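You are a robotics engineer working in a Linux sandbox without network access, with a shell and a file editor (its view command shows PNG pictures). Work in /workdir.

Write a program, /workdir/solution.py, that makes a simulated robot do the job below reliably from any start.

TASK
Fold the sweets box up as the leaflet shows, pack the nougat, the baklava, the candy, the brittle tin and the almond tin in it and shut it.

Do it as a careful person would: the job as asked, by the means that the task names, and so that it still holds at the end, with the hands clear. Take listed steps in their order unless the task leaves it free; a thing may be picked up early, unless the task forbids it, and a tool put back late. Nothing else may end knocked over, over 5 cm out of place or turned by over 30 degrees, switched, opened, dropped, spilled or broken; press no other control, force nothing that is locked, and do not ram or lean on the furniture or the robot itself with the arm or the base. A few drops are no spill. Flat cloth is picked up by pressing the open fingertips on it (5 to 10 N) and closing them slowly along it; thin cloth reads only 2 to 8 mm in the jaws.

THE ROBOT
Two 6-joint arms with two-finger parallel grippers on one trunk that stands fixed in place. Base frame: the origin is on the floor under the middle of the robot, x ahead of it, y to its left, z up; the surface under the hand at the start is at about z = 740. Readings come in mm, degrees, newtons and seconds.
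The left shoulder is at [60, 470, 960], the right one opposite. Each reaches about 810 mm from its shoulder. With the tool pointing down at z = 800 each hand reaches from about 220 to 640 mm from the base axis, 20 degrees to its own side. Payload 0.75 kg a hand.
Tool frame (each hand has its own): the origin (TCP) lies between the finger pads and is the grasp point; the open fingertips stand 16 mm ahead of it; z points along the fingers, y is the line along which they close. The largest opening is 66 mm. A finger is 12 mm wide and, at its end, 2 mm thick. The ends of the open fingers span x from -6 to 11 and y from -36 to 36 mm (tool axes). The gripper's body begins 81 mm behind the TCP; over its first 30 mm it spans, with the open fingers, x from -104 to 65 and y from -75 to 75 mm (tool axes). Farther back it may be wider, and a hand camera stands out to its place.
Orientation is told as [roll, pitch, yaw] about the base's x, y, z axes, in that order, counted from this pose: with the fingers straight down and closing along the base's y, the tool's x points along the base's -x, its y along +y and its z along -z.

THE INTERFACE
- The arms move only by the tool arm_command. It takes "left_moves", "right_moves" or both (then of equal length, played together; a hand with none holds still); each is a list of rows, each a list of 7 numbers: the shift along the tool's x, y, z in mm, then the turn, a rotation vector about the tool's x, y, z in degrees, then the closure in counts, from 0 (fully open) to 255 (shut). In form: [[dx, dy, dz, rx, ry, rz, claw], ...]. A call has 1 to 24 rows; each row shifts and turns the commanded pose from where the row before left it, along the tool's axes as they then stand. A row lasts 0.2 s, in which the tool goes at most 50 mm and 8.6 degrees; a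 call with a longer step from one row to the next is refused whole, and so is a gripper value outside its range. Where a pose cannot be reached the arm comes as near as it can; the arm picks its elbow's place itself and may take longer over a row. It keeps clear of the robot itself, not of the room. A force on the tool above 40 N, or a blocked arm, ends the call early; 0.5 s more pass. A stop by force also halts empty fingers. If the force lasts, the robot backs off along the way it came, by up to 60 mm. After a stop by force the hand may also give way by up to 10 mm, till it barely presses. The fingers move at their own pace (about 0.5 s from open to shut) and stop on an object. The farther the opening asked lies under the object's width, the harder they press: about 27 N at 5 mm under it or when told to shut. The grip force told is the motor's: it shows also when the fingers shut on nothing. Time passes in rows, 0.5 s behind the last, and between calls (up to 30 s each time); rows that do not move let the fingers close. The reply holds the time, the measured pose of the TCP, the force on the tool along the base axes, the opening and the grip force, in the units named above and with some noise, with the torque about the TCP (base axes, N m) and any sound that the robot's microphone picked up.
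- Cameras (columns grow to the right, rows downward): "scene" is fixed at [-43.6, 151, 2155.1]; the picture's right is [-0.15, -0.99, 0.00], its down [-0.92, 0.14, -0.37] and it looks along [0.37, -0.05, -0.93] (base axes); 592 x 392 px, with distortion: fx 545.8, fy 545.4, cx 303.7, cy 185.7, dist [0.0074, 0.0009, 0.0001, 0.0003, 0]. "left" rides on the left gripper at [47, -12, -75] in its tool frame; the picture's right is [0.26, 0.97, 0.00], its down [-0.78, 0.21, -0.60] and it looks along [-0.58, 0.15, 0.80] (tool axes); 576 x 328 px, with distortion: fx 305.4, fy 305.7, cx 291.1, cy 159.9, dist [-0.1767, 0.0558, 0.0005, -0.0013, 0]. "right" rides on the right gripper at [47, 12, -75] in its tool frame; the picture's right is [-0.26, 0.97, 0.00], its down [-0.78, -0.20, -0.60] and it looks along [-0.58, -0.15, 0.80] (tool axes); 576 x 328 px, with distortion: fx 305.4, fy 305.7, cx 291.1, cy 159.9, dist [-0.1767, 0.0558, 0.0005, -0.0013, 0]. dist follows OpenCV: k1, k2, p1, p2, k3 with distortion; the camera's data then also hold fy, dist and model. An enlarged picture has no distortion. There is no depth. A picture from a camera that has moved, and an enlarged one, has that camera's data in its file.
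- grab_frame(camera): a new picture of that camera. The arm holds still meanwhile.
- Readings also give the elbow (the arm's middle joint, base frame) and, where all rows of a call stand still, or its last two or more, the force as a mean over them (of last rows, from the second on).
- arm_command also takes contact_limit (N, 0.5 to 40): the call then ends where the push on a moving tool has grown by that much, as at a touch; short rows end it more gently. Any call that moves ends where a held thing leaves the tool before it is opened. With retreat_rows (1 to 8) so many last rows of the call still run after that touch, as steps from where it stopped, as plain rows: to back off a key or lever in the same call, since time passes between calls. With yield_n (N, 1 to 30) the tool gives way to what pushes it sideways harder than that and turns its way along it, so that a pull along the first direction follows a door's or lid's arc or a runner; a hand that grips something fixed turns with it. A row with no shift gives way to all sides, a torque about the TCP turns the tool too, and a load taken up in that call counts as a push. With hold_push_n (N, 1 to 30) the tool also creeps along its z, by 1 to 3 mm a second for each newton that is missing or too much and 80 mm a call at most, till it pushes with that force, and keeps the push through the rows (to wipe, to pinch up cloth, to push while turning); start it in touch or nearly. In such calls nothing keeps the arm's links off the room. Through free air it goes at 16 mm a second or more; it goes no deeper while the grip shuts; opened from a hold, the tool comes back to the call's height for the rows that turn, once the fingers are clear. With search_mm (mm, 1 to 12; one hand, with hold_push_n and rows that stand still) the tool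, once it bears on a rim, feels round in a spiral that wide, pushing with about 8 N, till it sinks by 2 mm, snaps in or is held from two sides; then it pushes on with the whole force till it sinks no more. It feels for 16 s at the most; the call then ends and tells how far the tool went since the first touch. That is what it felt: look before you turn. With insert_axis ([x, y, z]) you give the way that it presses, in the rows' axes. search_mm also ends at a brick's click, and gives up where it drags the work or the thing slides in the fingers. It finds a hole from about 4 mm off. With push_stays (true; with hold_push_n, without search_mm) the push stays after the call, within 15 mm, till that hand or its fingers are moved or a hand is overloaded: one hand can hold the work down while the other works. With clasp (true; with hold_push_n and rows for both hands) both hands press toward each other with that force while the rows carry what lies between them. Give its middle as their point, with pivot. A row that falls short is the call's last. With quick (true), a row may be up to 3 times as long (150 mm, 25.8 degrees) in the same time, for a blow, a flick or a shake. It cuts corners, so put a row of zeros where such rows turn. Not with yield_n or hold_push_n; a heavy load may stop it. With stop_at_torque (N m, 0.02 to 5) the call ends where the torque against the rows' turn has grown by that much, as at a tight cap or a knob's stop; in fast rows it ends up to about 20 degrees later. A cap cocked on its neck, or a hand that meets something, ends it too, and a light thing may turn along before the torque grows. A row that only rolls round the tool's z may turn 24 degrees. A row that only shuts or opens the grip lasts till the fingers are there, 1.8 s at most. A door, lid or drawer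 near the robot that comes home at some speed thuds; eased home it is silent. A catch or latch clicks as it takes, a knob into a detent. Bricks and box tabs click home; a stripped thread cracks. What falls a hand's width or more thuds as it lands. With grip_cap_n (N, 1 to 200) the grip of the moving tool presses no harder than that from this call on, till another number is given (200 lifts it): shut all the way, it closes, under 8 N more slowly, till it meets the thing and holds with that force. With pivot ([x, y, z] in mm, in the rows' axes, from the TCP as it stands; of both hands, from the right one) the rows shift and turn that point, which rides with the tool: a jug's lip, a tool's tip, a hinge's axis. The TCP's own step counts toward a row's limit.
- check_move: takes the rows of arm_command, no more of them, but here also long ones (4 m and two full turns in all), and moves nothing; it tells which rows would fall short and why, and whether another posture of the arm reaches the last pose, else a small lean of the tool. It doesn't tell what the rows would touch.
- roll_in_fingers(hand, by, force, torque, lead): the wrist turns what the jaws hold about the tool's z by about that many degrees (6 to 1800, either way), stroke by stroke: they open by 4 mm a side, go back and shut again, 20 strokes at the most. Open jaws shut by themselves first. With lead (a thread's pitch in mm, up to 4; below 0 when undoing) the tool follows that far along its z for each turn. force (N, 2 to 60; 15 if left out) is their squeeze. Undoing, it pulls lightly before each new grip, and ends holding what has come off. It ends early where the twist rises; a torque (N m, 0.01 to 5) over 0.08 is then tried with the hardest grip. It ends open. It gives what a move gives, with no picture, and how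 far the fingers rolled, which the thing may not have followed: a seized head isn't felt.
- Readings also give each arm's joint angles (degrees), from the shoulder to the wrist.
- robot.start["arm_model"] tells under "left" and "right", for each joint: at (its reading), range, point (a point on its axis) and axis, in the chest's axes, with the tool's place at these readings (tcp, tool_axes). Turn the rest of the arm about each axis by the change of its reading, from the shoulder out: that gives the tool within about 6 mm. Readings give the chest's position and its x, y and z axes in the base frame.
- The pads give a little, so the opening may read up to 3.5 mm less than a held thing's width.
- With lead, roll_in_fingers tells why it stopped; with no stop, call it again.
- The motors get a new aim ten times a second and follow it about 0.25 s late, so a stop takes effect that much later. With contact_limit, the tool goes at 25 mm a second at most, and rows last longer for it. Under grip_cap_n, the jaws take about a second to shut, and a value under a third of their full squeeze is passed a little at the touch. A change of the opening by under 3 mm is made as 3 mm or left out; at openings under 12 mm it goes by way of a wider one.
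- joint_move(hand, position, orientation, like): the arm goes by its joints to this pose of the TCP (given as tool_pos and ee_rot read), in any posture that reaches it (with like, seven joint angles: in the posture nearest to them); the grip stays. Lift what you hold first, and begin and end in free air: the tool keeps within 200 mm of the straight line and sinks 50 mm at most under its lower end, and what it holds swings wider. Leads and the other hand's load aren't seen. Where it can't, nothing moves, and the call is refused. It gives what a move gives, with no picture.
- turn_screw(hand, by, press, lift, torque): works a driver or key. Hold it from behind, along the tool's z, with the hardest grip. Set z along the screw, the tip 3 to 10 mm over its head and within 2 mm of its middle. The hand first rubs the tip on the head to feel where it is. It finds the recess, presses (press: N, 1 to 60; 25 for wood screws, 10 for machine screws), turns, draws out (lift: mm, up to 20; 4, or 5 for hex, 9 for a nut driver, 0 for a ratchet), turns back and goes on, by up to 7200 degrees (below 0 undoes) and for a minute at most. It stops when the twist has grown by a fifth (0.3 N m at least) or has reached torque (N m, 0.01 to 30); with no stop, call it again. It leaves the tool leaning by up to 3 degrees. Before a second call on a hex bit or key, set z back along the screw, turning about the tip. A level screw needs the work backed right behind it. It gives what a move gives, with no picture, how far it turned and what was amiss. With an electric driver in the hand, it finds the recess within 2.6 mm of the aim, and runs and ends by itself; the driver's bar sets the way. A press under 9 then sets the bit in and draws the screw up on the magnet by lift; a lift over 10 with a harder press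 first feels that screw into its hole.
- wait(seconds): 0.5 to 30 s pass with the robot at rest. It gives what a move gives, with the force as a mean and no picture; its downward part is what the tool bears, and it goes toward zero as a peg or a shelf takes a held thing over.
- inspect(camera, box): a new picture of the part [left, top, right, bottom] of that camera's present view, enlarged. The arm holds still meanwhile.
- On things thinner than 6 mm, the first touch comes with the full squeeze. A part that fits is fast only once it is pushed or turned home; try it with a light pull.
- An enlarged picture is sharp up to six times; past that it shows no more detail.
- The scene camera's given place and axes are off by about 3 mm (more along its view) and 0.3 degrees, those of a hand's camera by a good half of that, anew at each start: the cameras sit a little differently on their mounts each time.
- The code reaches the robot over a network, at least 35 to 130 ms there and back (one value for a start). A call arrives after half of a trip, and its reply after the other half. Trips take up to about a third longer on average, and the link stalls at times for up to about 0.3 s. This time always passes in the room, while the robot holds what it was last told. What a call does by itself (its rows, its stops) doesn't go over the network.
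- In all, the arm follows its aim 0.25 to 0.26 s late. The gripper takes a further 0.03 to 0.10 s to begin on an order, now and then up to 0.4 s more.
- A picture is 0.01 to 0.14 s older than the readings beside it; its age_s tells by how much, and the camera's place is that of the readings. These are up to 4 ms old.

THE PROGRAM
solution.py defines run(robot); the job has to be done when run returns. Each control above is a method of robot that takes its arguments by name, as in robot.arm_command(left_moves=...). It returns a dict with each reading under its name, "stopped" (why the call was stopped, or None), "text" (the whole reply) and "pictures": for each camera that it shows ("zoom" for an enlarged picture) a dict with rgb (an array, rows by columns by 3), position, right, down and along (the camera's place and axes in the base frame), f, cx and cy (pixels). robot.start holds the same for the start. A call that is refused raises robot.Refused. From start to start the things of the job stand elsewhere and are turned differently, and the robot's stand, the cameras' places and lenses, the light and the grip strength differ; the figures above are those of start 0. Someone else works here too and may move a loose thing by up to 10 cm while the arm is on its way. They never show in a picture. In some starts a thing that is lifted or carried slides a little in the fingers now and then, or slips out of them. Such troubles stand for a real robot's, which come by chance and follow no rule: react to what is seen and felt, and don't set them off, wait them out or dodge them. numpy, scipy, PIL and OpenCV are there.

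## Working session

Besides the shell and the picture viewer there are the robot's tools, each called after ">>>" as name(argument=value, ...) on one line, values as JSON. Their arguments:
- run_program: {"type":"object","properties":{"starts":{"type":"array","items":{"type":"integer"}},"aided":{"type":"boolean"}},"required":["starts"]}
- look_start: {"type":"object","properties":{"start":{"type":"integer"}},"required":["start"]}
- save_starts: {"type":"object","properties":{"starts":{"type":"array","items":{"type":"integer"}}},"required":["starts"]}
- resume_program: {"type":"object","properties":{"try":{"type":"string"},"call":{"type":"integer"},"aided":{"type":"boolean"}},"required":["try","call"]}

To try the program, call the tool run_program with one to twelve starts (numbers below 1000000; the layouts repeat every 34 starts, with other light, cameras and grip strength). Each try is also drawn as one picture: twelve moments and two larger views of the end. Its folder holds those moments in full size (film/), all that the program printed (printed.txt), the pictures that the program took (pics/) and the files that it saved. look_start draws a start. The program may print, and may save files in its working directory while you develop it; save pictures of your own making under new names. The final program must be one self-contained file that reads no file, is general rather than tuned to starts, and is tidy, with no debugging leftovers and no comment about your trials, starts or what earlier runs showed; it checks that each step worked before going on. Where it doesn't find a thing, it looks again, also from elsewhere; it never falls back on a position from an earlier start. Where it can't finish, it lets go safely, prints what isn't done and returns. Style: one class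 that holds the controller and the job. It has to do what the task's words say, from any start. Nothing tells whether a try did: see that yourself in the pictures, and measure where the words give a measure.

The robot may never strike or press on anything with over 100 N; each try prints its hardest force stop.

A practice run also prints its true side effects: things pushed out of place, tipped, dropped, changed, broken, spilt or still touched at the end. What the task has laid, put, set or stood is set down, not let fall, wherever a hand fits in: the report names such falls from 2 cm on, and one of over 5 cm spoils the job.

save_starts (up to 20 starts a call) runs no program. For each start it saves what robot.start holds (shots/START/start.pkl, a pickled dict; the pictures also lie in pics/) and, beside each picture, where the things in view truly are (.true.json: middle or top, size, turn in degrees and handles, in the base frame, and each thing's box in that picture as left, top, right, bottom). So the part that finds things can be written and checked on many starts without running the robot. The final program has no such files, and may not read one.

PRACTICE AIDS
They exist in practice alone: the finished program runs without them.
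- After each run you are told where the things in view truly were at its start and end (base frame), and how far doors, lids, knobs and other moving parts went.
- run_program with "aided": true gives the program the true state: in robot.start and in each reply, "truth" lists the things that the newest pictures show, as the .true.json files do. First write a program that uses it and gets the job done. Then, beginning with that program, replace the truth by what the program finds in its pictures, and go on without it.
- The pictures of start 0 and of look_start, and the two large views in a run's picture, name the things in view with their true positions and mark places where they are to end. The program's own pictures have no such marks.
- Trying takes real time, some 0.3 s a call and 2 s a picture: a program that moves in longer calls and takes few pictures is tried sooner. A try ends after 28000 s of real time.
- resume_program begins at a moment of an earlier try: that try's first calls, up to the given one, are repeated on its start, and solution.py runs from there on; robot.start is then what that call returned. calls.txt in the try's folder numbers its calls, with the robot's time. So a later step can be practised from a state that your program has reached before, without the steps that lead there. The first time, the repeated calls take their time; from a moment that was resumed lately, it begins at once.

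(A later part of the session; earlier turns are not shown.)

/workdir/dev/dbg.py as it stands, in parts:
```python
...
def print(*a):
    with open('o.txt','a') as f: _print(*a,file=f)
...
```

View /workdir/pics/m.png

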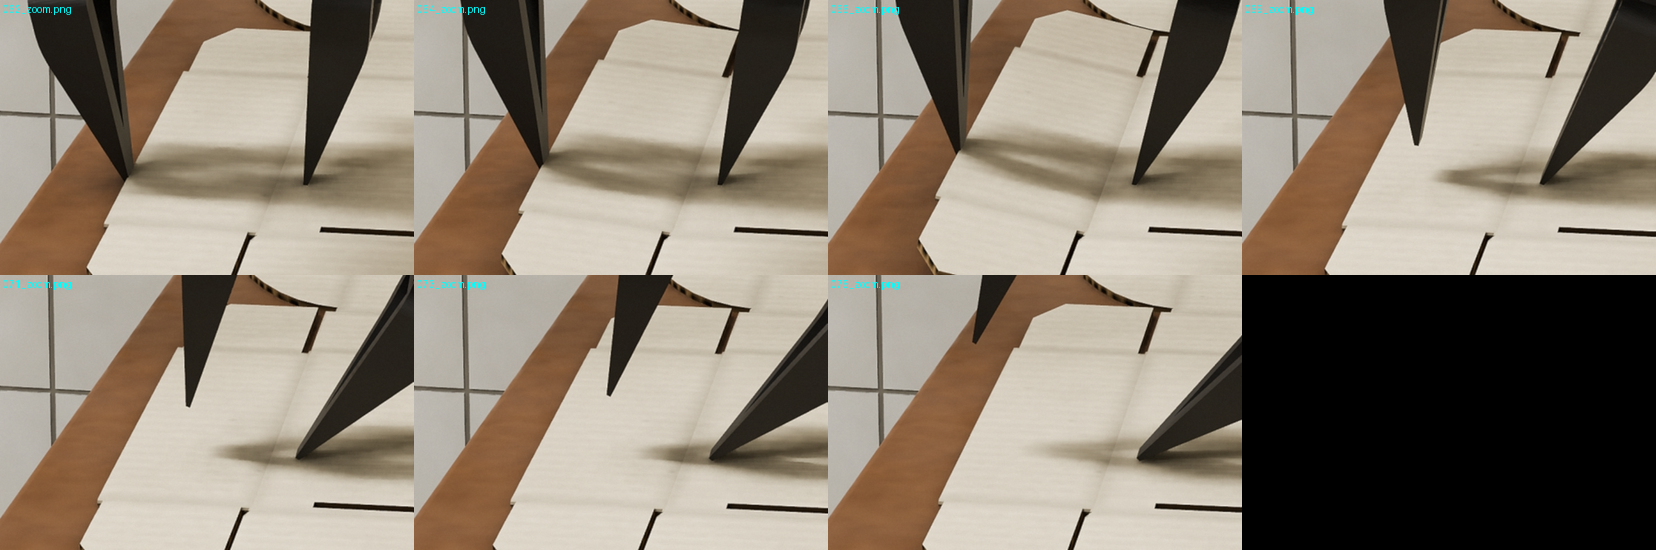

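```bash
cd /workdir && ls && ls dev runs && cat dev/head.py
```

```text
dev
last.sh
mk.sh
pics
runs
shots
solution.py
start0
dev:
base.py
cal.pkl
ctl.py
dbg.py
e1.py
fit1.py
fit2.py
fit3.py
head.py
kin.py
mont.py
rect.py
rect2.py
t1.py

runs:
002_start1
003_start0
005_start0
006_start0
007_start0
008_start0
008_start11
009_start11
010_start11
011_start11
012_start11
"""Fold a mailer box from its flat blank, pack five sweets in it and shut it.

Lengths are in mm, angles in degrees, forces in N.  The box frame has its origin
on the table under the middle of the floor panel, with y toward the lid.
"""
import cv2
import numpy as np
from scipy.ndimage import map_coordinates
from scipy.optimize import least_squares
from scipy.spatial.transform import Rotation

HANDS = ("left", "right")
SIDE = {"left": 1, "right": -1}
OTHER = {"left": "right", "right": "left"}
TABLE = 740.0
CARD = 3.0
UP = np.array([0.0, 0.0, 1.0])

# The arms: links, joint senses and limits, servo stiffness, sag and friction.
SHOULDER = {h: np.array([60.0, 470.0 * SIDE[h], 960.0]) for h in HANDS}
SENSE = {"left": np.array([-1.0, 1, 1, -1, 1, -1]), "right": np.ones(6)}
UPPER_ARM, FOREARM, WRIST = np.array([59.55, 0.0, 300.0]), 300.0, 199.7
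FLANGE = np.array([[0.0, 0, 1], [0, 1, 0], [-1, 0, 0]])
DOWN = np.diag([-1.0, 1.0, -1.0])
JOINT_LOW = np.array([-170.0, -100, 14, -165, 10, -170])
JOINT_HIGH = np.array([170.0, 68, 170, 165, 122, 170])
SERVO = np.radians([43.0, 265, 227, 10, 37, 10.4])
SAG = np.array([0.0, 0.21, 0.07, 1.5, 1.5, 4.0])
PLAY = np.array([0.28, 0.70, 0.52, 0.05, 0.10, 0.30])
TIP = np.array([3.0, 0.0, 16.0])
OPEN = 66.0

# The blank: for each panel its parent, a point and the axis of its crease, and its outline.
PANELS = {
    "floor": (None, None, None, [(84, -84), (84, 84), (-84, 84), (-84, -84)]),
    "front": ("floor", (0, -84), (-1, 0), [(85, -134), (85, -84), (-85, -84), (-85, -134)]),
    "rim": ("front", (0, -134), (-1, 0), [(81, -141), (81, -134), (-81, -134), (-81, -141)]),
    "inner": ("rim", (0, -141), (-1, 0), [
        (-78.2, -189.8), (-64, -189.8), (-61.8, -193), (-30.8, -193), (-28.3, -189.8), (28.3, -189.8),
        (30.8, -193), (61.8, -193), (64, -189.8), (78.2, -189.8), (80.7, -141), (-80.7, -141)]),
    "back": ("floor", (0, 84), (1, 0), [(84, 84), (84, 134.3), (-84, 134.3), (-84, 84)]),
    "lid": ("back", (0, 134.3), (1, 0), [(80.3, 134.3), (80.3, 292.5), (-80.3, 292.5), (-80.3, 134.3)]),
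    "flap": ("lid", (0, 292.5), (1, 0), [(74.7, 292.5), (63, 334.2), (-63, 334.2), (-74.7, 292.5)]),
}
for _s in (1, -1):
    for _name, _parent, _point, _axis, _outline in (
            ("side", "floor", (84, 0), (0, -_s), [(84, -81.6), (134, -81.6), (134, 81.6), (84, 81.6)]),
            ("front ear", ("side", _s), (0, -81), (-1, 0),
             [(87.5, -141.3), (122, -141.3), (131.8, -121.5), (131.8, -81.6), (87.5, -81.6)]),
            ("back ear", ("side", _s), (0, 81), (1, 0),
             [(87.5, 81.6), (131.8, 81.6), (131.8, 117.5), (122, 138), (87.5, 138)]),
            ("wing", "lid", (79.5, 0), (0, -_s), [
                (80.3, 141), (87.6, 142.3), (96.6, 148.3), (103.5, 156), (113.2, 170.3), (121.3, 187),
                (121.3, 269.5), (80.3, 286)])):
        PANELS[_name, _s] = (_parent, (_point[0] * _s, _point[1]), _axis, [(x * _s, y) for x, y in _outline][::_s])


class Failed(Exception):
    """A step of the job could not be done."""


def turn(axis, angle):
    """Rotation about the x, y or z axis (0, 1, 2)."""
    c, s = np.cos(np.radians(angle)), np.sin(np.radians(angle))
    i, j = (axis + 1) % 3, (axis + 2) % 3
    R = np.eye(3)
    R[i, i], R[i, j], R[j, i], R[j, j] = c, -s, s, c
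    return R


def spin(vector):
    return cv2.Rodrigues(np.radians(np.asarray(vector, float)))[0]


def spin_of(R):
    return Rotation.from_matrix(R).as_rotvec(degrees=True)


def frame(R=None, p=(0, 0, 0)):
    M = np.eye(4)
    M[:3, :3], M[:3, 3] = np.eye(3) if R is None else R, p
    return M


def inverse(M):
    return frame(M[:3, :3].T, -M[:3, :3].T @ M[:3, 3])


def carry(M, points):
    return np.asarray(points, float) @ M[:3, :3].T + M[:3, 3]


def blend(A, B, t):
    R = A[:3, :3] @ spin(t * spin_of(A[:3, :3].T @ B[:3, :3]))
    return frame(R, A[:3, 3] + t * (B[:3, 3] - A[:3, 3]))


def unit(v):
    return np.asarray(v, float) / np.linalg.norm(v)


def wrap(angle):
    return (angle + 180) % 360 - 180


def lean(heading, tilt, roll=0.0):
    """Fingers leaning by tilt from straight down toward heading, rolled about themselves."""
    return turn(2, heading) @ turn(1, -tilt) @ DOWN @ turn(2, roll)


def arm_chain(hand, q):
    """Pose of the TCP, and each joint's axis and a point on it."""
    q = q * SENSE[hand]
    R1 = turn(2, q[0])
    R2 = R1 @ turn(1, q[1])
    R3 = R2 @ turn(1, q[2] - 90)
    R5 = R3 @ turn(0, q[3]) @ turn(1, q[4])
    elbow = SHOULDER[hand] + R2 @ UPPER_ARM
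    wrist = elbow + FOREARM * R3[:, 0]
    axes = np.array([UP, R1[:, 1], R1[:, 1], R3[:, 0], R5[:, 1], R5[:, 0]]) * SENSE[hand][:, None]
    points = np.array([SHOULDER[hand], SHOULDER[hand], elbow, wrist, wrist, wrist])
    return frame(R5 @ turn(0, q[5]) @ FLANGE, wrist + WRIST * R5[:, 0]), axes, points


def arm_angles(hand, M):
    """Joint angles that put the TCP at M; out of reach, the elbow comes out straight."""
    R = M[:3, :3] @ FLANGE.T
    w = M[:3, 3] - WRIST * R[:, 0] - SHOULDER[hand]
    upper, d = np.linalg.norm(UPPER_ARM), np.linalg.norm(w)
    crook = np.arctan2(UPPER_ARM[0], UPPER_ARM[2])
    at_shoulder = np.arccos(np.clip((upper ** 2 + d ** 2 - FOREARM ** 2) / (2 * upper * d), -1, 1))
    at_elbow = np.arccos(np.clip((upper ** 2 + FOREARM ** 2 - d ** 2) / (2 * upper * FOREARM), -1, 1))
    q = np.degrees([np.arctan2(w[1], w[0]), np.arccos(w[2] / d) - at_shoulder - crook, np.pi - at_elbow + crook])
    W = (turn(2, q[0]) @ turn(1, q[1] + q[2] - 90)).T @ R
    wrist = [np.arctan2(W[1, 0], -W[2, 0]), np.arccos(np.clip(W[0, 0], -1, 1)), np.arctan2(W[0, 1], W[0, 2])]
    return np.r_[q, np.degrees(wrist)] * SENSE[hand]


def joint_loads(hand, q, force):
    """Torques (N m) at the joints from the arm's weight, and from a force (x, y, z[, aside]) at the fingertips."""
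    M, axes, points = arm_chain(hand, q)
    shoulder, elbow, wrist = points[1:4]
    masses = ((0.8, 0.6 * elbow + 0.4 * shoulder, 2), (0.32, 0.65 * elbow + 0.35 * wrist, 3),
              (0.41, 0.15 * elbow + 0.85 * wrist, 4), (0.12, wrist + 45 * M[:3, 2], 5),
              (0.45, carry(M, (-8, 0, -95)), 6))
    weight = np.zeros(6)
    for mass, at, joints in masses:
        weight[:joints] += (np.cross(at - points, -9.81e-3 * mass * UP) * axes).sum(1)[:joints]
    at = carry(M, TIP + (0, sum(force[3:]), 0))
    return weight, (np.cross(at - points, force[:3]) * axes).sum(1) / 1000


def panel_frames(folds):
    """For each panel, the map from the flat blank to the box frame."""
    frames = {}
    for name, (parent, point, axis, _) in PANELS.items():
        if parent is None:
            frames[name] = np.eye(4)
        else:
            R, p = spin(np.r_[axis, 0] * folds.get(name, 0.0)), np.r_[point, CARD / 2]
            frames[name] = frames[parent] @ frame(R, p - R @ p)
    return frames


def cut_edges(spacing):
    """Points along the blank's outer cut edges, as (panel, point, outward normal)."""
    shapes = [np.float32(panel[3]) for panel in PANELS.values()]
    found = []
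    for name, shape in zip(PANELS, shapes):
        for a, b in zip(shape, np.roll(shape, -1, 0)):
            length = np.linalg.norm(b - a)
            along, count = (b - a) / length, max(1, int(length / spacing))
            normal = np.array([along[1], -along[0]], float)
            for s in 2 + (np.arange(count) + 0.5) / count * (length - 4) if length > 8 else ():
                p = a + along * s
                if all(cv2.pointPolygonTest(other, tuple(p + 6 * normal), True) < -2 for other in shapes):
                    found.append((name, np.r_[p, CARD], np.r_[normal, 0]))
    return found


def project(picture, camera, points):
    """Pixels of points seen from the camera pose, and whether they fall inside the picture."""
    X = (np.asarray(points, float) - camera[:3, 3]) @ camera[:3, :3]
    depth = np.maximum(X[..., 2], 1e-3)
    x, y = X[..., 0] / depth, X[..., 1] / depth
    r2 = np.minimum(x * x + y * y, 4)
    k1, k2, p1, p2, k3 = picture.get("dist", np.zeros(5))
    gain = 1 + r2 * (k1 + r2 * (k2 + r2 * k3))
    u = (x * gain + 2 * p1 * x * y + p2 * (r2 + 2 * x * x)) * picture["f"] + picture["cx"]
    v = (y * gain + 2 * p2 * x * y + p1 * (r2 + 2 * y * y)) * picture.get("fy", picture["f"]) + picture["cy"]
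    rows, columns = picture["rgb"].shape[:2]
    return np.stack([u, v], -1), (X[..., 2] > 20) & (u > 2) & (u < columns - 3) & (v > 2) & (v < rows - 3)


def sample(image, pixels):
    return map_coordinates(image, [pixels[..., 1], pixels[..., 0]], order=1, mode="nearest")


def given_camera(picture):
    U, _, V = np.linalg.svd(np.c_[picture["right"], picture["down"], picture["along"]])
    return frame(U @ V, picture["position"])
```

```bash
cd /workdir && cat dev/ctl.py
```

```text
class BoxFolder:
    """The controller of both arms and the job that it does."""

    def __init__(self, robot):
        self.robot = robot
        self.reply = robot.start
        self.command = {h: self.read_pose(h) for h in HANDS}
        self.claw = {h: 0 for h in HANDS}
        self.mount = {h: inverse(self.read_pose(h)) @ given_camera(robot.start["pictures"][h]) for h in HANDS}
        self.errors = {"left": np.zeros(18), "right": np.zeros(18), "scene": np.zeros(6)}
        self.bias = {h: np.zeros(6) for h in HANDS}
        self.goal = {h: self.pose(h) for h in HANDS}
        self.push = {h: np.zeros(3) for h in HANDS}
        self.place = np.zeros(3)
        self.folds = {}
        self.edges = cut_edges(5)

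    # ------------------------------------------------------------------ the arms

    def call(self, control, **arguments):
        reply = getattr(self.robot, control)(**arguments)
        if "left_tool_pos" in reply:
            self.reply = reply
        return reply

    def read_pose(self, hand):
        R = Rotation.from_euler("xyz", self.reply[hand + "_ee_rot"], degrees=True).as_matrix()
        return frame(R @ DOWN, self.reply[hand + "_tool_pos"])

    def motors(self, hand):
        return arm_angles(hand, self.read_pose(hand))

    def stand(self, hand, errors):
        """How the arm's foot truly stands against its drawing."""
        R = spin(errors[9:12])
        return frame(R, SHOULDER[hand] - R @ SHOULDER[hand] + errors[6:9])

    def tcp_at(self, hand, q, errors):
        return self.stand(hand, errors) @ arm_chain(hand, q + errors[:6])[0]

    def pose(self, hand):
        """True pose of the point between the fingertips."""
        return self.tcp_at(hand, self.motors(hand), self.errors[hand]) @ frame(p=TIP)

    def solve(self, hand, M):
        """Motor angles that truly put the point between the fingertips at M."""
        errors = self.errors[hand]
        return arm_angles(hand, inverse(self.stand(hand, errors)) @ M @ frame(p=-TIP)) - errors[:6]

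    def margin(self, hand, M):
        """Degrees that the nearest joint has left to its limit at M."""
        q = self.solve(hand, M)
        return min((q - JOINT_LOW).min(), (JOINT_HIGH - q).min())

    def aim_for(self, hand, q, sense, force):
        """Commanded pose under which the soft joints come to q while the fingertips push with force."""
        weight, load = joint_loads(hand, q, force)
        if np.any(force):
            sense = np.where(abs(sense) > 0.5, sense, np.tanh(load / SERVO / 0.15))
        return arm_chain(hand, q - SAG * weight + PLAY * sense + load / SERVO + self.bias[hand])[0]

    def rows_along(self, hand, path):
        """Rows for a path of (true pose, opening, force), with sag and friction made up for."""
        q_before, command, rows = self.motors(hand), self.command[hand], []
        sense = np.zeros(6)
        for M, opening, force in path:
            q = self.solve(hand, M)
            step = q - q_before
            sense = np.where(abs(step) > 1e-6, np.clip(step / 0.05, -1, 1), sense)
            target = self.aim_for(hand, q, sense, force)
            D = inverse(command) @ target
            shift, rotation = D[:3, 3], spin_of(D[:3, :3])
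            part = min(1.0, 49.5 / (np.linalg.norm(shift) + 1e-9), 8.55 / (np.linalg.norm(rotation) + 1e-9))
            rows.append([*(part * shift).tolist(), *(part * rotation).tolist(), round(255 * (1 - opening / OPEN))])
            command, q_before = command @ frame(spin(part * rotation), part * shift), q
        return rows

    def follow(self, grip=None, **paths):
        """Play the hands' paths together."""
        length = max(map(len, paths.values()))
        rows = {h: self.rows_along(h, path + path[-1:] * (length - len(path))) for h, path in paths.items()}
        for h, path in paths.items():
            self.goal[h], self.claw[h], self.push[h] = path[-1][0], rows[h][-1][6], np.array(path[-1][2], float)
        for first in range(0, length, 24):
            reply = self.call("arm_command", **{h + "_moves": rows[h][first:first + 24] for h in rows},
                              **({"grip_cap_n": grip} if grip else {}))
            if reply["stopped"]:
                print("stopped:", reply["stopped"])
                for h in rows:
                    self.command[h] = self.read_pose(h)
                return False
            for h in rows:
                for row in rows[h][first:first + 24]:
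                    self.command[h] = self.command[h] @ frame(spin(row[3:6]), row[:3])
        return True

    def opening(self, hand):
        return OPEN * (1 - self.claw[hand] / 255)

    def line(self, hand, poses, step=20.0, opening=None, force=(0, 0, 0), start=None):
        """A path through the poses in straight pieces, in rows of at most step mm."""
        path, A = [], self.goal[hand] if start is None else start
        opening = self.opening(hand) if opening is None else opening
        for B in poses:
            D = inverse(A) @ B
            count = int(max(np.linalg.norm(D[:3, 3]) / step, np.linalg.norm(spin_of(D[:3, :3])) / min(7, step))) + 1
            path += [(blend(A, B, (i + 1) / count), opening, force) for i in range(count)]
            A = B
        return path

    def move(self, hand, *poses, rest=0, grip=None, **how):
        path = self.line(hand, poses or [self.goal[hand]], **how)
        return self.follow(grip, **{hand: path + path[-1:] * rest})

    def settle(self, hand, within=1.0, tries=3):
        """Work off what friction has left of the error, in free air."""
        for _ in range(tries):
            if np.linalg.norm(self.pose(hand)[:3, 3] - self.goal[hand][:3, 3]) < within:
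                return
            miss = self.solve(hand, self.goal[hand]) - self.motors(hand)
            self.follow(**{hand: [(self.goal[hand], self.opening(hand), (0, 0, 0))]})
            left = self.solve(hand, self.goal[hand]) - self.motors(hand)
            self.bias[hand] += np.clip(0.7 * left, -0.3, 0.3) * (abs(miss) > 0.03)

    def swing(self, hand, M, opening=None, floor=TABLE + 110):
        """A path to M by the joints, with the fingertips over floor except at its two ends."""
        A, path = self.goal[hand], []
        ends = [frame(p=UP * max(0, floor - X[2, 3])) @ X for X in (A, M)]
        q0, q1 = (self.solve(hand, X) for X in ends)
        poses = []
        for t in np.linspace(0, 1, 61):
            X = self.tcp_at(hand, q0 + t * (q1 - q0), self.errors[hand]) @ frame(p=TIP)
            poses.append(frame(p=UP * max(0, floor - X[2, 3])) @ X)
        poses = [A] + poses + [M]
        steps = [inverse(X) @ Y for X, Y in zip(poses, poses[1:])]
        cost = np.r_[0, np.cumsum([1e-6 + max(np.linalg.norm(D[:3, 3]) / 36, np.linalg.norm(spin_of(D[:3, :3])) / 7.5)
                                   for D in steps])]
        for s in np.linspace(0, cost[-1], int(cost[-1]) + 2)[1:]:
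            i = min(np.searchsorted(cost, s) - 1, len(steps) - 1)
            X = blend(poses[i], poses[i + 1], (s - cost[i]) / (cost[i + 1] - cost[i]))
            path.append((X, self.opening(hand) if opening is None else opening, (0, 0, 0)))
        return path

    def travel(self, hand, M, **how):
        return self.follow(**{hand: self.swing(hand, M, **how)})

    def home(self, hand):
        return frame(lean(-35 * SIDE[hand], 0), (340, 290 * SIDE[hand], 930))

    def anchor(self, hand):
        """Make the commanded pose known by a move to a pose given outright."""
        M = self.read_pose(hand)
        M = frame(M[:3, :3], M[:3, 3] + 10 * UP)
        angles = Rotation.from_matrix(M[:3, :3] @ DOWN).as_euler("xyz", degrees=True)
        self.call("joint_move", hand=hand, position=M[:3, 3].tolist(), orientation=angles.tolist(),
                  like=self.reply[hand + "_joint angles"])
        self.command[hand], self.goal[hand] = M, self.pose(hand)

    # ------------------------------------------------------------------ the cameras

    def view_of(self, name, picture):
        """A picture with the motor angles under which it was taken."""
        view = dict(picture, name=name, rgb=np.asarray(picture["rgb"]), given=given_camera(picture))
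        if name in HANDS:
            view["q"] = arm_angles(name, view["given"] @ inverse(self.mount[name]))
        colour = cv2.GaussianBlur(view["rgb"].astype(np.float32), (0, 0), 0.7)
        view["red"], view["blue"] = colour[..., 0], colour[..., 2]
        return view

    def look(self, name, box=None):
        if box is None:
            return self.view_of(name, self.call("grab_frame", camera=name)["pictures"][name])
        return self.view_of(name, self.call("inspect", camera=name, box=box)["pictures"]["zoom"])

    def camera(self, view, errors=None):
        """True pose of the camera of a view."""
        name = view["name"]
        errors = self.errors[name] if errors is None else errors
        seat = view["given"] if name == "scene" else self.tcp_at(name, view["q"], errors) @ self.mount[name]
        return seat @ frame(spin(errors[-3:]), errors[-6:-3])

    def box(self, place=None):
        x, y, yaw = self.place if place is None else place
        return frame(turn(2, yaw), (x, y, TABLE))

    @staticmethod
    def card_and_table(view):
        """How much each pixel looks like pale card, and like the brown table."""
        ratio = view["blue"] / (view["red"] + 1)
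        return (np.clip((ratio - 0.58) * 8, 0, 1) * np.clip((view["red"] - 60) / 40, 0, 1),
                np.clip((0.68 - ratio) * 8, 0, 1) * np.clip((view["red"] - 30) / 25, 0, 1))

    def flat_edges(self, place=None):
        B = self.box(place)
        return carry(B, [e[1] for e in self.edges]), np.array([e[2] for e in self.edges]) @ B[:3, :3].T

    def find_rim(self, view, camera, points, normals, reach):
        """Where card meets table near the projected points: which were found, their pixels and normals."""
        pixels, seen = project(view, camera, points)
        tangent = project(view, camera, points + np.cross(normals, UP))[0] - pixels
        across = tangent[:, ::-1] * [-1, 1] / (np.linalg.norm(tangent, axis=1, keepdims=True) + 1e-9)
        across *= np.sign((across * (project(view, camera, points + normals)[0] - pixels)).sum(1))[:, None]
        offsets = np.arange(-reach - 3, reach + 3.1, 0.5)
        line = pixels[:, None] + offsets[:, None] * across[:, None]
        blue, red = sample(view["blue"], line), sample(view["red"], line)
        drop = blue[:, 4:-8] - blue[:, 8:-4]
        likely = (red[:, 12:] > 35) & (blue[:, 12:] < 0.72 * red[:, 12:]) & (blue[:, :-12] > 0.66 * red[:, :-12])
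        i, k = np.arange(len(points)), (drop * likely)[:, 1:-1].argmax(1) + 1
        a, b, c = drop[i, k - 1], drop[i, k], drop[i, k + 1]
        offset = offsets[6:-6][k] + 0.5 * np.clip(0.5 * (a - c) / np.minimum(a - 2 * b + c, -1e-3), -1, 1)
        found = seen & likely[i, k] & (b > 0.15 * blue[i, k])
        return found, (pixels + offset[:, None] * across)[found], across[found]

    def match_blank(self, view, spread):
        """Pixels of the flat blank's rim in a view whose camera may be turned by up to spread degrees."""
        points, normals = self.flat_edges()
        camera = self.camera(view)
        card, table = (cv2.GaussianBlur(m, (0, 0), 2) for m in self.card_and_table(view))
        pivot, grid = camera @ frame(p=(0, 0, 60)), np.linspace(-spread, spread, 2 * int(spread) + 1)

        def score(C):
            (inner, seen), (outer, _) = project(view, C, points - 4 * normals), project(view, C, points + 4 * normals)
            return (sample(card, inner) * sample(table, outer) * seen).sum()

        camera = max((pivot @ frame(spin((a, b, c))) @ inverse(pivot) @ camera
                      for a in grid for b in grid for c in grid[::2]), key=score)
        for reach in (12, 8, 5, 3, 3):
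            found, pixels, across = self.find_rim(view, camera, points, normals, reach)
            if found.sum() < 25:
                return None

            def misfit(x):
                at = project(view, camera @ frame(spin(x[3:]), x[:3]), points[found])[0]
                return np.r_[((at - pixels) * across).sum(1), x[:3] / 30, x[3:] / 5]

            fit = least_squares(misfit, np.zeros(6), loss="cauchy", f_scale=reach / 6)
            camera = camera @ frame(spin(fit.x[3:]), fit.x[:3])
        close = abs(fit.fun[:-6]) < 1.2
        if close.sum() < max(25, 0.6 * len(close)):
            return None
        return view, np.flatnonzero(found)[close], pixels[close], across[close]

    def adjust(self, matches):
        """Fit the blank's place and the errors of arms and cameras to all matched views."""
        arm = np.r_[1.0, 0.7, 0.7, 3, 1, 2.5, 3, 3, 3, 0.5, 0.5, 0.2, 1, 1, 2.5, 0.2, 0.2, 0.2]
        scale = np.r_[arm, arm, 3, 3, 5, 0.3, 0.3, 0.3, 300, 300, 300]
        place, rim = self.place.copy(), np.array([e[1] for e in self.edges])

        def unpack(x):
            x = x * scale
            return {"left": x[:18], "right": x[18:36], "scene": x[36:42]}, place + x[42:]

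        def misfit(x):
            errors, at = unpack(x)
            parts = [x]
            for view, index, pixels, across in matches:
                seen = project(view, self.camera(view, errors[view["name"]]), carry(self.box(at), rim[index]))[0]
                parts.append(((seen - pixels) * across).sum(1) / 1.5)
            return np.concatenate(parts)

        start = np.r_[self.errors["left"], self.errors["right"], self.errors["scene"], 0, 0, 0] / scale
        fit = least_squares(misfit, start, x_scale="jac", max_nfev=15)
        self.errors, self.place = unpack(fit.x)
        return 1.5 * np.sqrt(np.mean(fit.fun[len(start):] ** 2))

    def search_blank(self, views):
        """The blank's place from views of the table: the best match of its rim and its face."""
        cell = 4.0
        xs, ys = np.arange(-150, 1000, cell), np.arange(-600, 600, cell)
        ground = np.stack([*np.meshgrid(xs, ys, indexing="ij"), np.full((len(xs), len(ys)), TABLE + CARD)], -1)
        card, table = np.zeros((2,) + ground.shape[:2], np.float32)
        for view in views:
            pixels, seen = project(view, self.camera(view), ground)
            weight = seen * (1.0 if view["name"] == "scene" else 0.35)
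            for total, mask in zip((card, table), self.card_and_table(view)):
                total += sample(mask, pixels) * weight
        rim = np.array([e[1][:2] + 8 * e[2][:2] for e in self.edges])
        best, half = (-np.inf, None), 90
        for yaw in range(-180, 180, 3):
            R = turn(2, yaw)[:2, :2]
            face, ring = np.zeros((2, 2 * half + 1, 2 * half + 1), np.float32)
            for panel in PANELS.values():
                cv2.fillPoly(face, [np.int32(np.round(np.array(panel[3]) @ R.T / cell + half))[:, ::-1]], 1.0)
            for i, j in np.int32(np.round(rim @ R.T / cell + half)):
                cv2.circle(ring, (int(j), int(i)), 2, 1.0, -1)
            ring *= 1 - face
            score = (cv2.matchTemplate(card - 1.5 * table, face / face.sum(), cv2.TM_CCORR)
                     + cv2.matchTemplate(table - 0.5 * card, ring / ring.sum(), cv2.TM_CCORR))
            i, j = np.unravel_index(score.argmax(), score.shape)
            best = max(best, (score[i, j], (xs[i + half], ys[j + half], yaw)))
        return np.array(best[1], float), best[0]

    def viewpoint(self, hand, target, distance, R):
        """Pose of the fingertips with orientation R from which the camera faces target."""
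        mount = self.mount[hand]
        at = target - R @ mount[:3, :3] @ unit((0, -0.1, 1)) * distance
        return frame(R, at - R @ (mount[:3, 3] - TIP))

    def survey_poses(self, hand, count=6):
        """Poses that see much of the blank's rim and differ widely in every joint."""
        points, _ = self.flat_edges()
        picture = self.robot.start["pictures"][hand]
        free = cv2.erode(np.uint8(self.finger_mask(hand) == 0), np.ones((9, 9), np.uint8)).astype(np.float32)
        random, options = np.random.default_rng(0), []
        for _ in range(1500):
            R = lean(-60 * SIDE[hand] + random.uniform(-90, 90), random.uniform(0, 35), random.uniform(-180, 180))
            target = carry(self.box(), (random.uniform(-100, 100), random.uniform(-150, 280), 0))
            M = self.viewpoint(hand, target, random.uniform(220, 340), R)
            x, y, z = M[:3, 3]
            if z < TABLE + 75 or not 290 < x < 500 or y * SIDE[hand] < -60 or self.margin(hand, M) < 12:
                continue
            pixels, seen = project(picture, M @ frame(p=-TIP) @ self.mount[hand], points)
            options.append(((sample(free, pixels) * seen).sum(), self.solve(hand, M), M))
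        options = sorted(options, key=lambda o: -o[0])[:max(count, len(options) // 2)]
        chosen, scale = options[:1], np.array([15, 12, 20, 20, 20, 110])
        while len(chosen) < min(count, len(options)):
            chosen.append(max(options, key=lambda o: o[0] * min(np.linalg.norm((o[1] - c[1]) / scale) for c in chosen)))
        return [c[2] for c in sorted(chosen, key=lambda c: -c[1][5])]

    def finger_mask(self, hand):
        """Where the open fingers stand in a hand's picture."""
        return np.uint8(np.asarray(self.robot.start["pictures"][hand]["rgb"]).max(2) < 70)

    def calibrate(self):
        """Find the blank, then learn from views of it how arms and cameras truly stand."""
        views = [self.view_of(name, picture) for name, picture in self.robot.start["pictures"].items()]
        for hand in HANDS:
            self.anchor(hand)
        self.follow(**{h: self.swing(h, self.home(h)) for h in HANDS})
        views.append(self.look("scene"))
        self.place, score = self.search_blank(views)
        print("blank", self.place, score)
        matches = [m for m in [self.match_blank(views[-1], 0)] if m]
        if matches:
            self.adjust(matches)
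        for hand in HANDS:
            for M in self.survey_poses(hand):
                path = self.swing(hand, M, floor=TABLE + 75)
                self.follow(**{hand: path + path[-1:] * 2})
                known = sum(m[0]["name"] == hand for m in matches)
                match = self.match_blank(self.look(hand), 6 if known < 2 else 2)
                if match:
                    matches.append(match)
                    print(hand, len(match[1]), self.adjust(matches), self.place)
            self.travel(hand, self.home(hand))
```

```bash
cd /workdir && cat dev/dbg.py mk.sh last.sh; cat dev/e1.py; ls dev; ls start0/pics pics
```

```text
import pickle,os,time
np.set_printoptions(precision=1,suppress=True,linewidth=220)
SHORT={'left side':('side',-1),'right side':('side',1),'left front ear':('front ear',-1),'right front ear':('front ear',1),'left back ear':('back ear',-1),'right back ear':('back ear',1),'left lid wing':('wing',-1),'right lid wing':('wing',1),'front wall':'front','wall top':'rim','inner wall':'inner','back wall':'back','lid':'lid','lid flap':'flap'}
_print=print
def print(*a):
    with open('o.txt','a') as f: _print(*a,file=f)
class Dev(BoxFolder):
    def __init__(s,robot,state=None):
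        s.log=[];s.tr={};s.ncall=0
        if state:
            s.__dict__.update(pickle.load(open('/workdir/runs/'+state,'rb')));s.robot=robot;s.log=[]
            if 'left_tool_pos' in robot.start: s.reply=robot.start
        else: BoxFolder.__init__(s,robot)
        s.note(robot.start)
    def note(s,r):
        s.now={t['name']:t for t in r.get('truth') or []};s.tr.update(s.now)
    def call(s,control,**k):
        r=BoxFolder.call(s,control,**k);s.ncall+=1;s.note(r)
        s.log.append((control,k,{a:b for a,b in r.items() if a!='pictures'},{h:s.goal[h].copy() for h in HANDS},s.place.copy(),dict(s.folds)))
        return r
    def mark(s,name):
        pickle.dump({k:v for k,v in s.__dict__.items() if k not in('robot','log')},open(name+'.pkl','wb'));print('MARK',name,'call',s.ncall,'t',s.reply['clock'])
    def angles(s):
        return {SHORT[n[11:]]:t['now'] for n,t in s.now.items() if 'now' in t}
    def rep(s,tag,h=None):
        b=s.tr.get('sweets box',{});o=''
        if h: o=f"tip {carry(inverse(s.box()),s.pose(h)[:3,3])} e {s.box()[:3,:3].T@(s.pose(h)[:3,3]-s.goal[h][:3,3])} F {s.box()[:3,:3].T@s.reply[h+'_contact_force']} w {s.reply[h+'_gripper_width']}"
        nm=lambda k:k if isinstance(k,str) else k[0].replace('front ','f').replace('back ','b')+'+-'[k[1]<0]
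        snd=[l for l in s.reply['text'].split('\n') if 'sound' in l or 'hear' in l or 'click' in l]
        print(s.ncall,tag,o,'|',*[int(v) for v in b.get('centre',[])],b.get('yaw'),b.get('tilt') or '',' '.join(f'{nm(k)}={v:.0f}' for k,v in s.angles().items() if abs(v)>.6),*snd)
    def finish(s):
        pickle.dump(s.log,open('log.pkl','wb'));s.mark('end')
    def zoom(s,cam,p,half):
        pic=s.pics[cam] if hasattr(s,'pics') else None
        v=dict(pic,name=cam)
        C=given_camera(pic) if cam=='scene' else s.pose(cam)@frame(p=-TIP)@s.mount[cam]
        u=project(v,C,carry(s.box(),p))[0];w=half*pic['f']/np.linalg.norm(carry(s.box(),p)-C[:3,3]);H,W=pic['rgb'].shape[:2]
        w=min(w,W/2-1);hh=w*H/W;u=np.clip(u,[w,hh],[W-w,H-hh])
        return s.look(cam,[int(u[0]-w),int(u[1]-hh),int(u[0]+w),int(u[1]+hh)])
def run(robot):
    s=Dev(robot,STATE)
    if not STATE: s.pics=robot.start['pictures']
    try: exp(s)
    finally: s.finish()
def truth_place(s):
    loc={'sweets box':(0,0)}
    F=panel_frames(s.angles());A=[(0,0)];Bp=[s.now['sweets box']['centre'][:2]]
    for n,t in s.now.items():
        if 'pivot' in t:
            k=SHORT[n[11:]]
            if PANELS[k][0]=='floor': A.append(PANELS[k][1]);Bp.append(t['pivot'][:2])
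    A=np.array(A,float);Bp=np.array(Bp);yaw=s.now['sweets box']['yaw']
    s.place=np.r_[(Bp-A@turn(2,yaw)[:2,:2].T).mean(0),yaw]
#!/bin/bash
cd /workdir; (for f in head ctl "$@"; do cat dev/$f.py; done) > solution.py; python3 -c "import ast;ast.parse(open('solution.py').read())"
#!/bin/bash
cd /workdir; n=$(ls runs | sed 's/_.*//' | sort | tail -1); for d in runs/${n}_*; do echo == $d; cat $d/o.txt; tail -5 $d/printed.txt; done; date
STATE='011_start11/held.pkl'
def exp(s):
    B=s.box();P=lambda R,*p:s.box()@frame(R,p)
    s.move('left',frame(p=30*UP)@s.goal['left'])
    s.follow(left=s.swing('left',s.home('left')))
    h='right'
    def F(x,z,tau,w=66): # inner finger at x,z
        R=lean(0,tau,90);return P(R,x,-30,z)@frame(p=(0,-w/2*np.sign(R[0,1]),0))
    sg=np.sign(lean(0,0,90)[0,1])
    f=lambda:np.r_[[carry(inverse(B)@s.pose(h),(0,k*s.reply[h+'_gripper_width']/2*sg,0))[[0,2]] for k in(-1,1)]].ravel()
    s.travel(h,F(-75,20,2.5));s.settle(h)
    s.move(h,F(-75,4,2.5),step=3);s.rep(f'R {f()}',h)
    s.move(h,F(-75,3.5,2.5),force=(0,0,-3,33*sg));s.rep(f'R {f()}',h)
    s.move(h,F(-75,3.5,2.5,59),force=(0,0,-10,30*sg),opening=40,grip=8,rest=5);s.rep(f'R {f()} {s.reply[h+"_finger_force"]}',h)
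    s.zoom('scene',(-110,-30,20),70)
    for a in (5,10,20,30,40):
        s.move(h,F(-75,3.5,2.5-a,59),force=(0,0,-10,30*sg),step=3);s.zoom('scene',(-110,-30,20),70);s.rep(f'a{a} {f()} {s.reply[h+"_finger_force"]}',h)
    s.move(h,F(-75,6,2.5-a,66),opening=66,rest=3,grip=200);s.zoom('scene',(-110,-30,20),70);s.rep(f'open {f()}',h)
    s.call('wait',seconds=3);s.rep(f'wait {f()}',h)
base.py
cal.pkl
ctl.py
dbg.py
e1.py
fit1.py
fit2.py
fit3.py
head.py
kin.py
mont.py
rect.py
rect2.py
t1.py
pics:
m.png

start0/pics:
000_left.json
000_left.png
000_right.json
000_right.png
000_scene.json
000_scene.png
```

```bash
cd /workdir && ls runs/012_start11 runs/012_start11/pics runs/012_start11/film; cat runs/012_start11/o.txt; ls shots/11 shots/11/pics; python3 -c "
import json;d=json.load(open('shots/11/pics/000_scene.true.json'));
for t in (d if isinstance(d,list) else d.get('things',d)): print(t)"
```

```text
runs/012_start11:
calls.txt
end.pkl
film
film.png
log.pkl
o.txt
pics
printed.txt
solution.py

runs/012_start11/film:
00_43s.png
01_49s.png
02_49s.png
03_56s.png
04_57s.png
05_65s.png
06_65s.png
07_70s.png
08_77s.png
09_85s.png
10_85s.png
11_85s.png

runs/012_start11/pics:
050_scene.json
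050_scene.png
062_zoom.json
062_zoom.png
064_zoom.json
064_zoom.png
066_zoom.json
066_zoom.png
069_zoom.json
069_zoom.png
071_zoom.json
071_zoom.png
073_zoom.json
073_zoom.png
075_zoom.json
075_zoom.png
46 R [-140.     1.2  -74.1    3.9] tip [-107.1  -32.2    2.6] e [ 0.9 -2.2  0. ] F [-1.1 -1.9  1.4] w 65.9 | 433 6 741 2.0  
47 R [-140.     1.1  -74.3    3.8] tip [-107.1  -32.2    2.4] e [ 0.8 -2.2  0.4] F [4.6 3.2 1.4] w 65.7 | 433 6 741 2.0  
48 R [-136.2    1.5  -77.4    3.3] 5.4 tip [-106.8  -31.8    2.4] e [-2.3 -1.8  0.2] F [-4.6 -7.1 15.3] w 58.8 | 431 6 741 2.0  
51 a5 [-135.7    6.4  -77.     3.6] 5.4 tip [-106.4  -31.9    5. ] e [-1.9 -1.9  0.2] F [-4.4 -6.5 15.1] w 58.8 | 431 6 741 2.0  side-=6
53 a10 [-135.2   11.4  -77.3    3.6] 9.2 tip [-106.3  -31.7    7.5] e [-2.  -1.7  0.2] F [-5.9 -5.8 14.3] w 58.4 | 431 6 741 2.0  side-=12
55 a20 [-120.2   16.   -79.5    4.1] 0.1 tip [-99.8 -32.7  10. ] e [ 3.3 -2.7 -2.3] F [-2.  -1.8  9.9] w 42.4 | 430 6 741 2.0  
57 a30 [-115.5   20.8  -80.1    4.3] 0.1 tip [-97.8 -33.2  12.5] e [ 3.3 -3.2 -4.6] F [-3.  -0.2  8.5] w 39.1 | 429 5 741 2.0  
59 a40 [-113.2   24.7  -80.1    4.3] 0.0 tip [-96.7 -33.8  14.5] e [ 1.7 -3.8 -7. ] F [-3.6 -0.4  9. ] w 38.9 | 429 4 741 2.0  
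61 open [-129.3   42.9  -75.6    5. ] tip [-102.5  -33.4   23.9] e [-1.3 -3.4 -2.1] F [7.  6.  2.7] w 65.7 | 433 6 741 2.0  
62 wait [-129.5   43.1  -75.9    5.2] tip [-102.7  -33.6   24.2] e [-1.6 -3.6 -1.9] F [5.2 4.9 0.8] w 65.7 | 433 5 741 2.0  
MARK end call 62 t 84.8
shots/11:
pics
start.pkl

shots/11/pics:
000_left.json
000_left.png
000_left.true.json
000_right.json
000_right.png
000_right.true.json
000_scene.json
000_scene.png
000_scene.true.json
{'name': 'sweets box', 'centre': [406.0, 5.0, 741.0], 'size': [168.0, 168.0, 3.0], 'yaw': 2.0, 'tilt': 0, 'foot_top_z': [740.0, 743.0], 'box': [287, 203, 378, 235]}
{'name': 'nougat', 'centre': [379.0, 410.0, 750.0], 'size': [55.0, 40.0, 20.0], 'yaw': -50.0, 'tilt': 0, 'foot_top_z': [740.0, 760.0], 'box': [328, 162, 351, 174]}
{'name': 'sweets box inside', 'top': [406.0, 7.0, 743.0], 'size': [141.0, 131.0], 'yaw': 2.0}
{'name': 'baklava', 'centre': [578.0, 377.0, 750.0], 'size': [50.0, 42.0, 21.0], 'yaw': 137.0, 'tilt': 0, 'foot_top_z': [740.0, 761.0], 'box': [400, 167, 426, 180]}
{'name': 'candy', 'centre': [650.0, 348.0, 750.0], 'size': [56.0, 36.0, 20.0], 'yaw': -89.0, 'tilt': 0, 'foot_top_z': [740.0, 760.0], 'box': [433, 170, 451, 184]}
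{'name': 'brittle tin', 'centre': [679.0, -324.0, 750.0], 'size': [50.0, 50.0, 20.0], 'yaw': 46.0, 'tilt': 0, 'foot_top_z': [740.0, 760.0], 'box': [501, 293, 546, 326]}
{'name': 'almond tin', 'centre': [353.0, -310.0, 750.0], 'size': [50.0, 50.0, 20.0], 'yaw': 44.0, 'tilt': 0, 'foot_top_z': [740.0, 760.0], 'box': [256, 269, 293, 298]}
{'name': 'sweets box left front ear', 'centre': [301.0, -109.0, 741.0], 'handles': [[312.0, -131.0, 741.0]], 'moves': 'turns', 'axis': [-1.0, -0.04, 0.0], 'pivot': [299.0, -80.0, 741.0], 'now': -0.0, 'shut_open': [90.0, 0.0], 'box': [257, 229, 285, 243]}
{'name': 'sweets box front wall', 'centre': [410.0, -104.0, 741.0], 'moves': 'turns', 'axis': [-1.0, -0.04, 0.0], 'pivot': [409.0, -79.0, 741.0], 'now': -0.0, 'shut_open': [90.0, 0.0], 'box': [282, 231, 380, 247]}
{'name': 'sweets box left side', 'centre': [297.0, 1.0, 741.0], 'moves': 'turns', 'axis': [-0.04, 1.0, 0.0], 'pivot': [322.0, 2.0, 741.0], 'now': 0.0, 'shut_open': [90.0, 0.0], 'box': [261, 203, 299, 231]}
{'name': 'sweets box wall top', 'centre': [411.0, -132.0, 741.0], 'moves': 'turns', 'axis': [-1.0, -0.04, 0.0], 'pivot': [411.0, -129.0, 741.0], 'now': -0.0, 'shut_open': [90.0, 0.0], 'box': [283, 241, 377, 247]}
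{'name': 'sweets box inner wall', 'centre': [412.0, -160.0, 741.0], 'handles': [[413.0, -177.0, 741.0]], 'moves': 'turns', 'axis': [-1.0, -0.04, 0.0], 'pivot': [411.0, -136.0, 741.0], 'now': -0.0, 'shut_open': [90.0, 0.0], 'box': [280, 242, 377, 259]}
{'name': 'sweets box right front ear', 'centre': [519.0, -101.0, 741.0], 'handles': [[516.0, -123.0, 741.0]], 'moves': 'turns', 'axis': [-1.0, -0.04, 0.0], 'pivot': [519.0, -71.0, 741.0], 'now': -0.0, 'shut_open': [90.0, 0.0], 'box': [380, 234, 406, 249]}
{'name': 'sweets box left back ear', 'centre': [293.0, 110.0, 741.0], 'handles': [[302.0, 132.0, 741.0]], 'moves': 'turns', 'axis': [1.0, 0.04, 0.0], 'pivot': [293.0, 82.0, 741.0], 'now': 0.0, 'shut_open': [90.0, 0.0], 'box': [277, 196, 300, 203]}
{'name': 'sweets box right side', 'centre': [515.0, 9.0, 741.0], 'moves': 'turns', 'axis': [0.04, -1.0, 0.0], 'pivot': [490.0, 8.0, 741.0], 'now': 0.0, 'shut_open': [90.0, 0.0], 'box': [377, 207, 406, 237]}
{'name': 'sweets box back wall', 'centre': [402.0, 114.0, 741.0], 'moves': 'turns', 'axis': [1.0, 0.04, 0.0], 'pivot': [403.0, 89.0, 741.0], 'now': -0.0, 'shut_open': [90.0, 0.0], 'box': [299, 197, 377, 207]}
```

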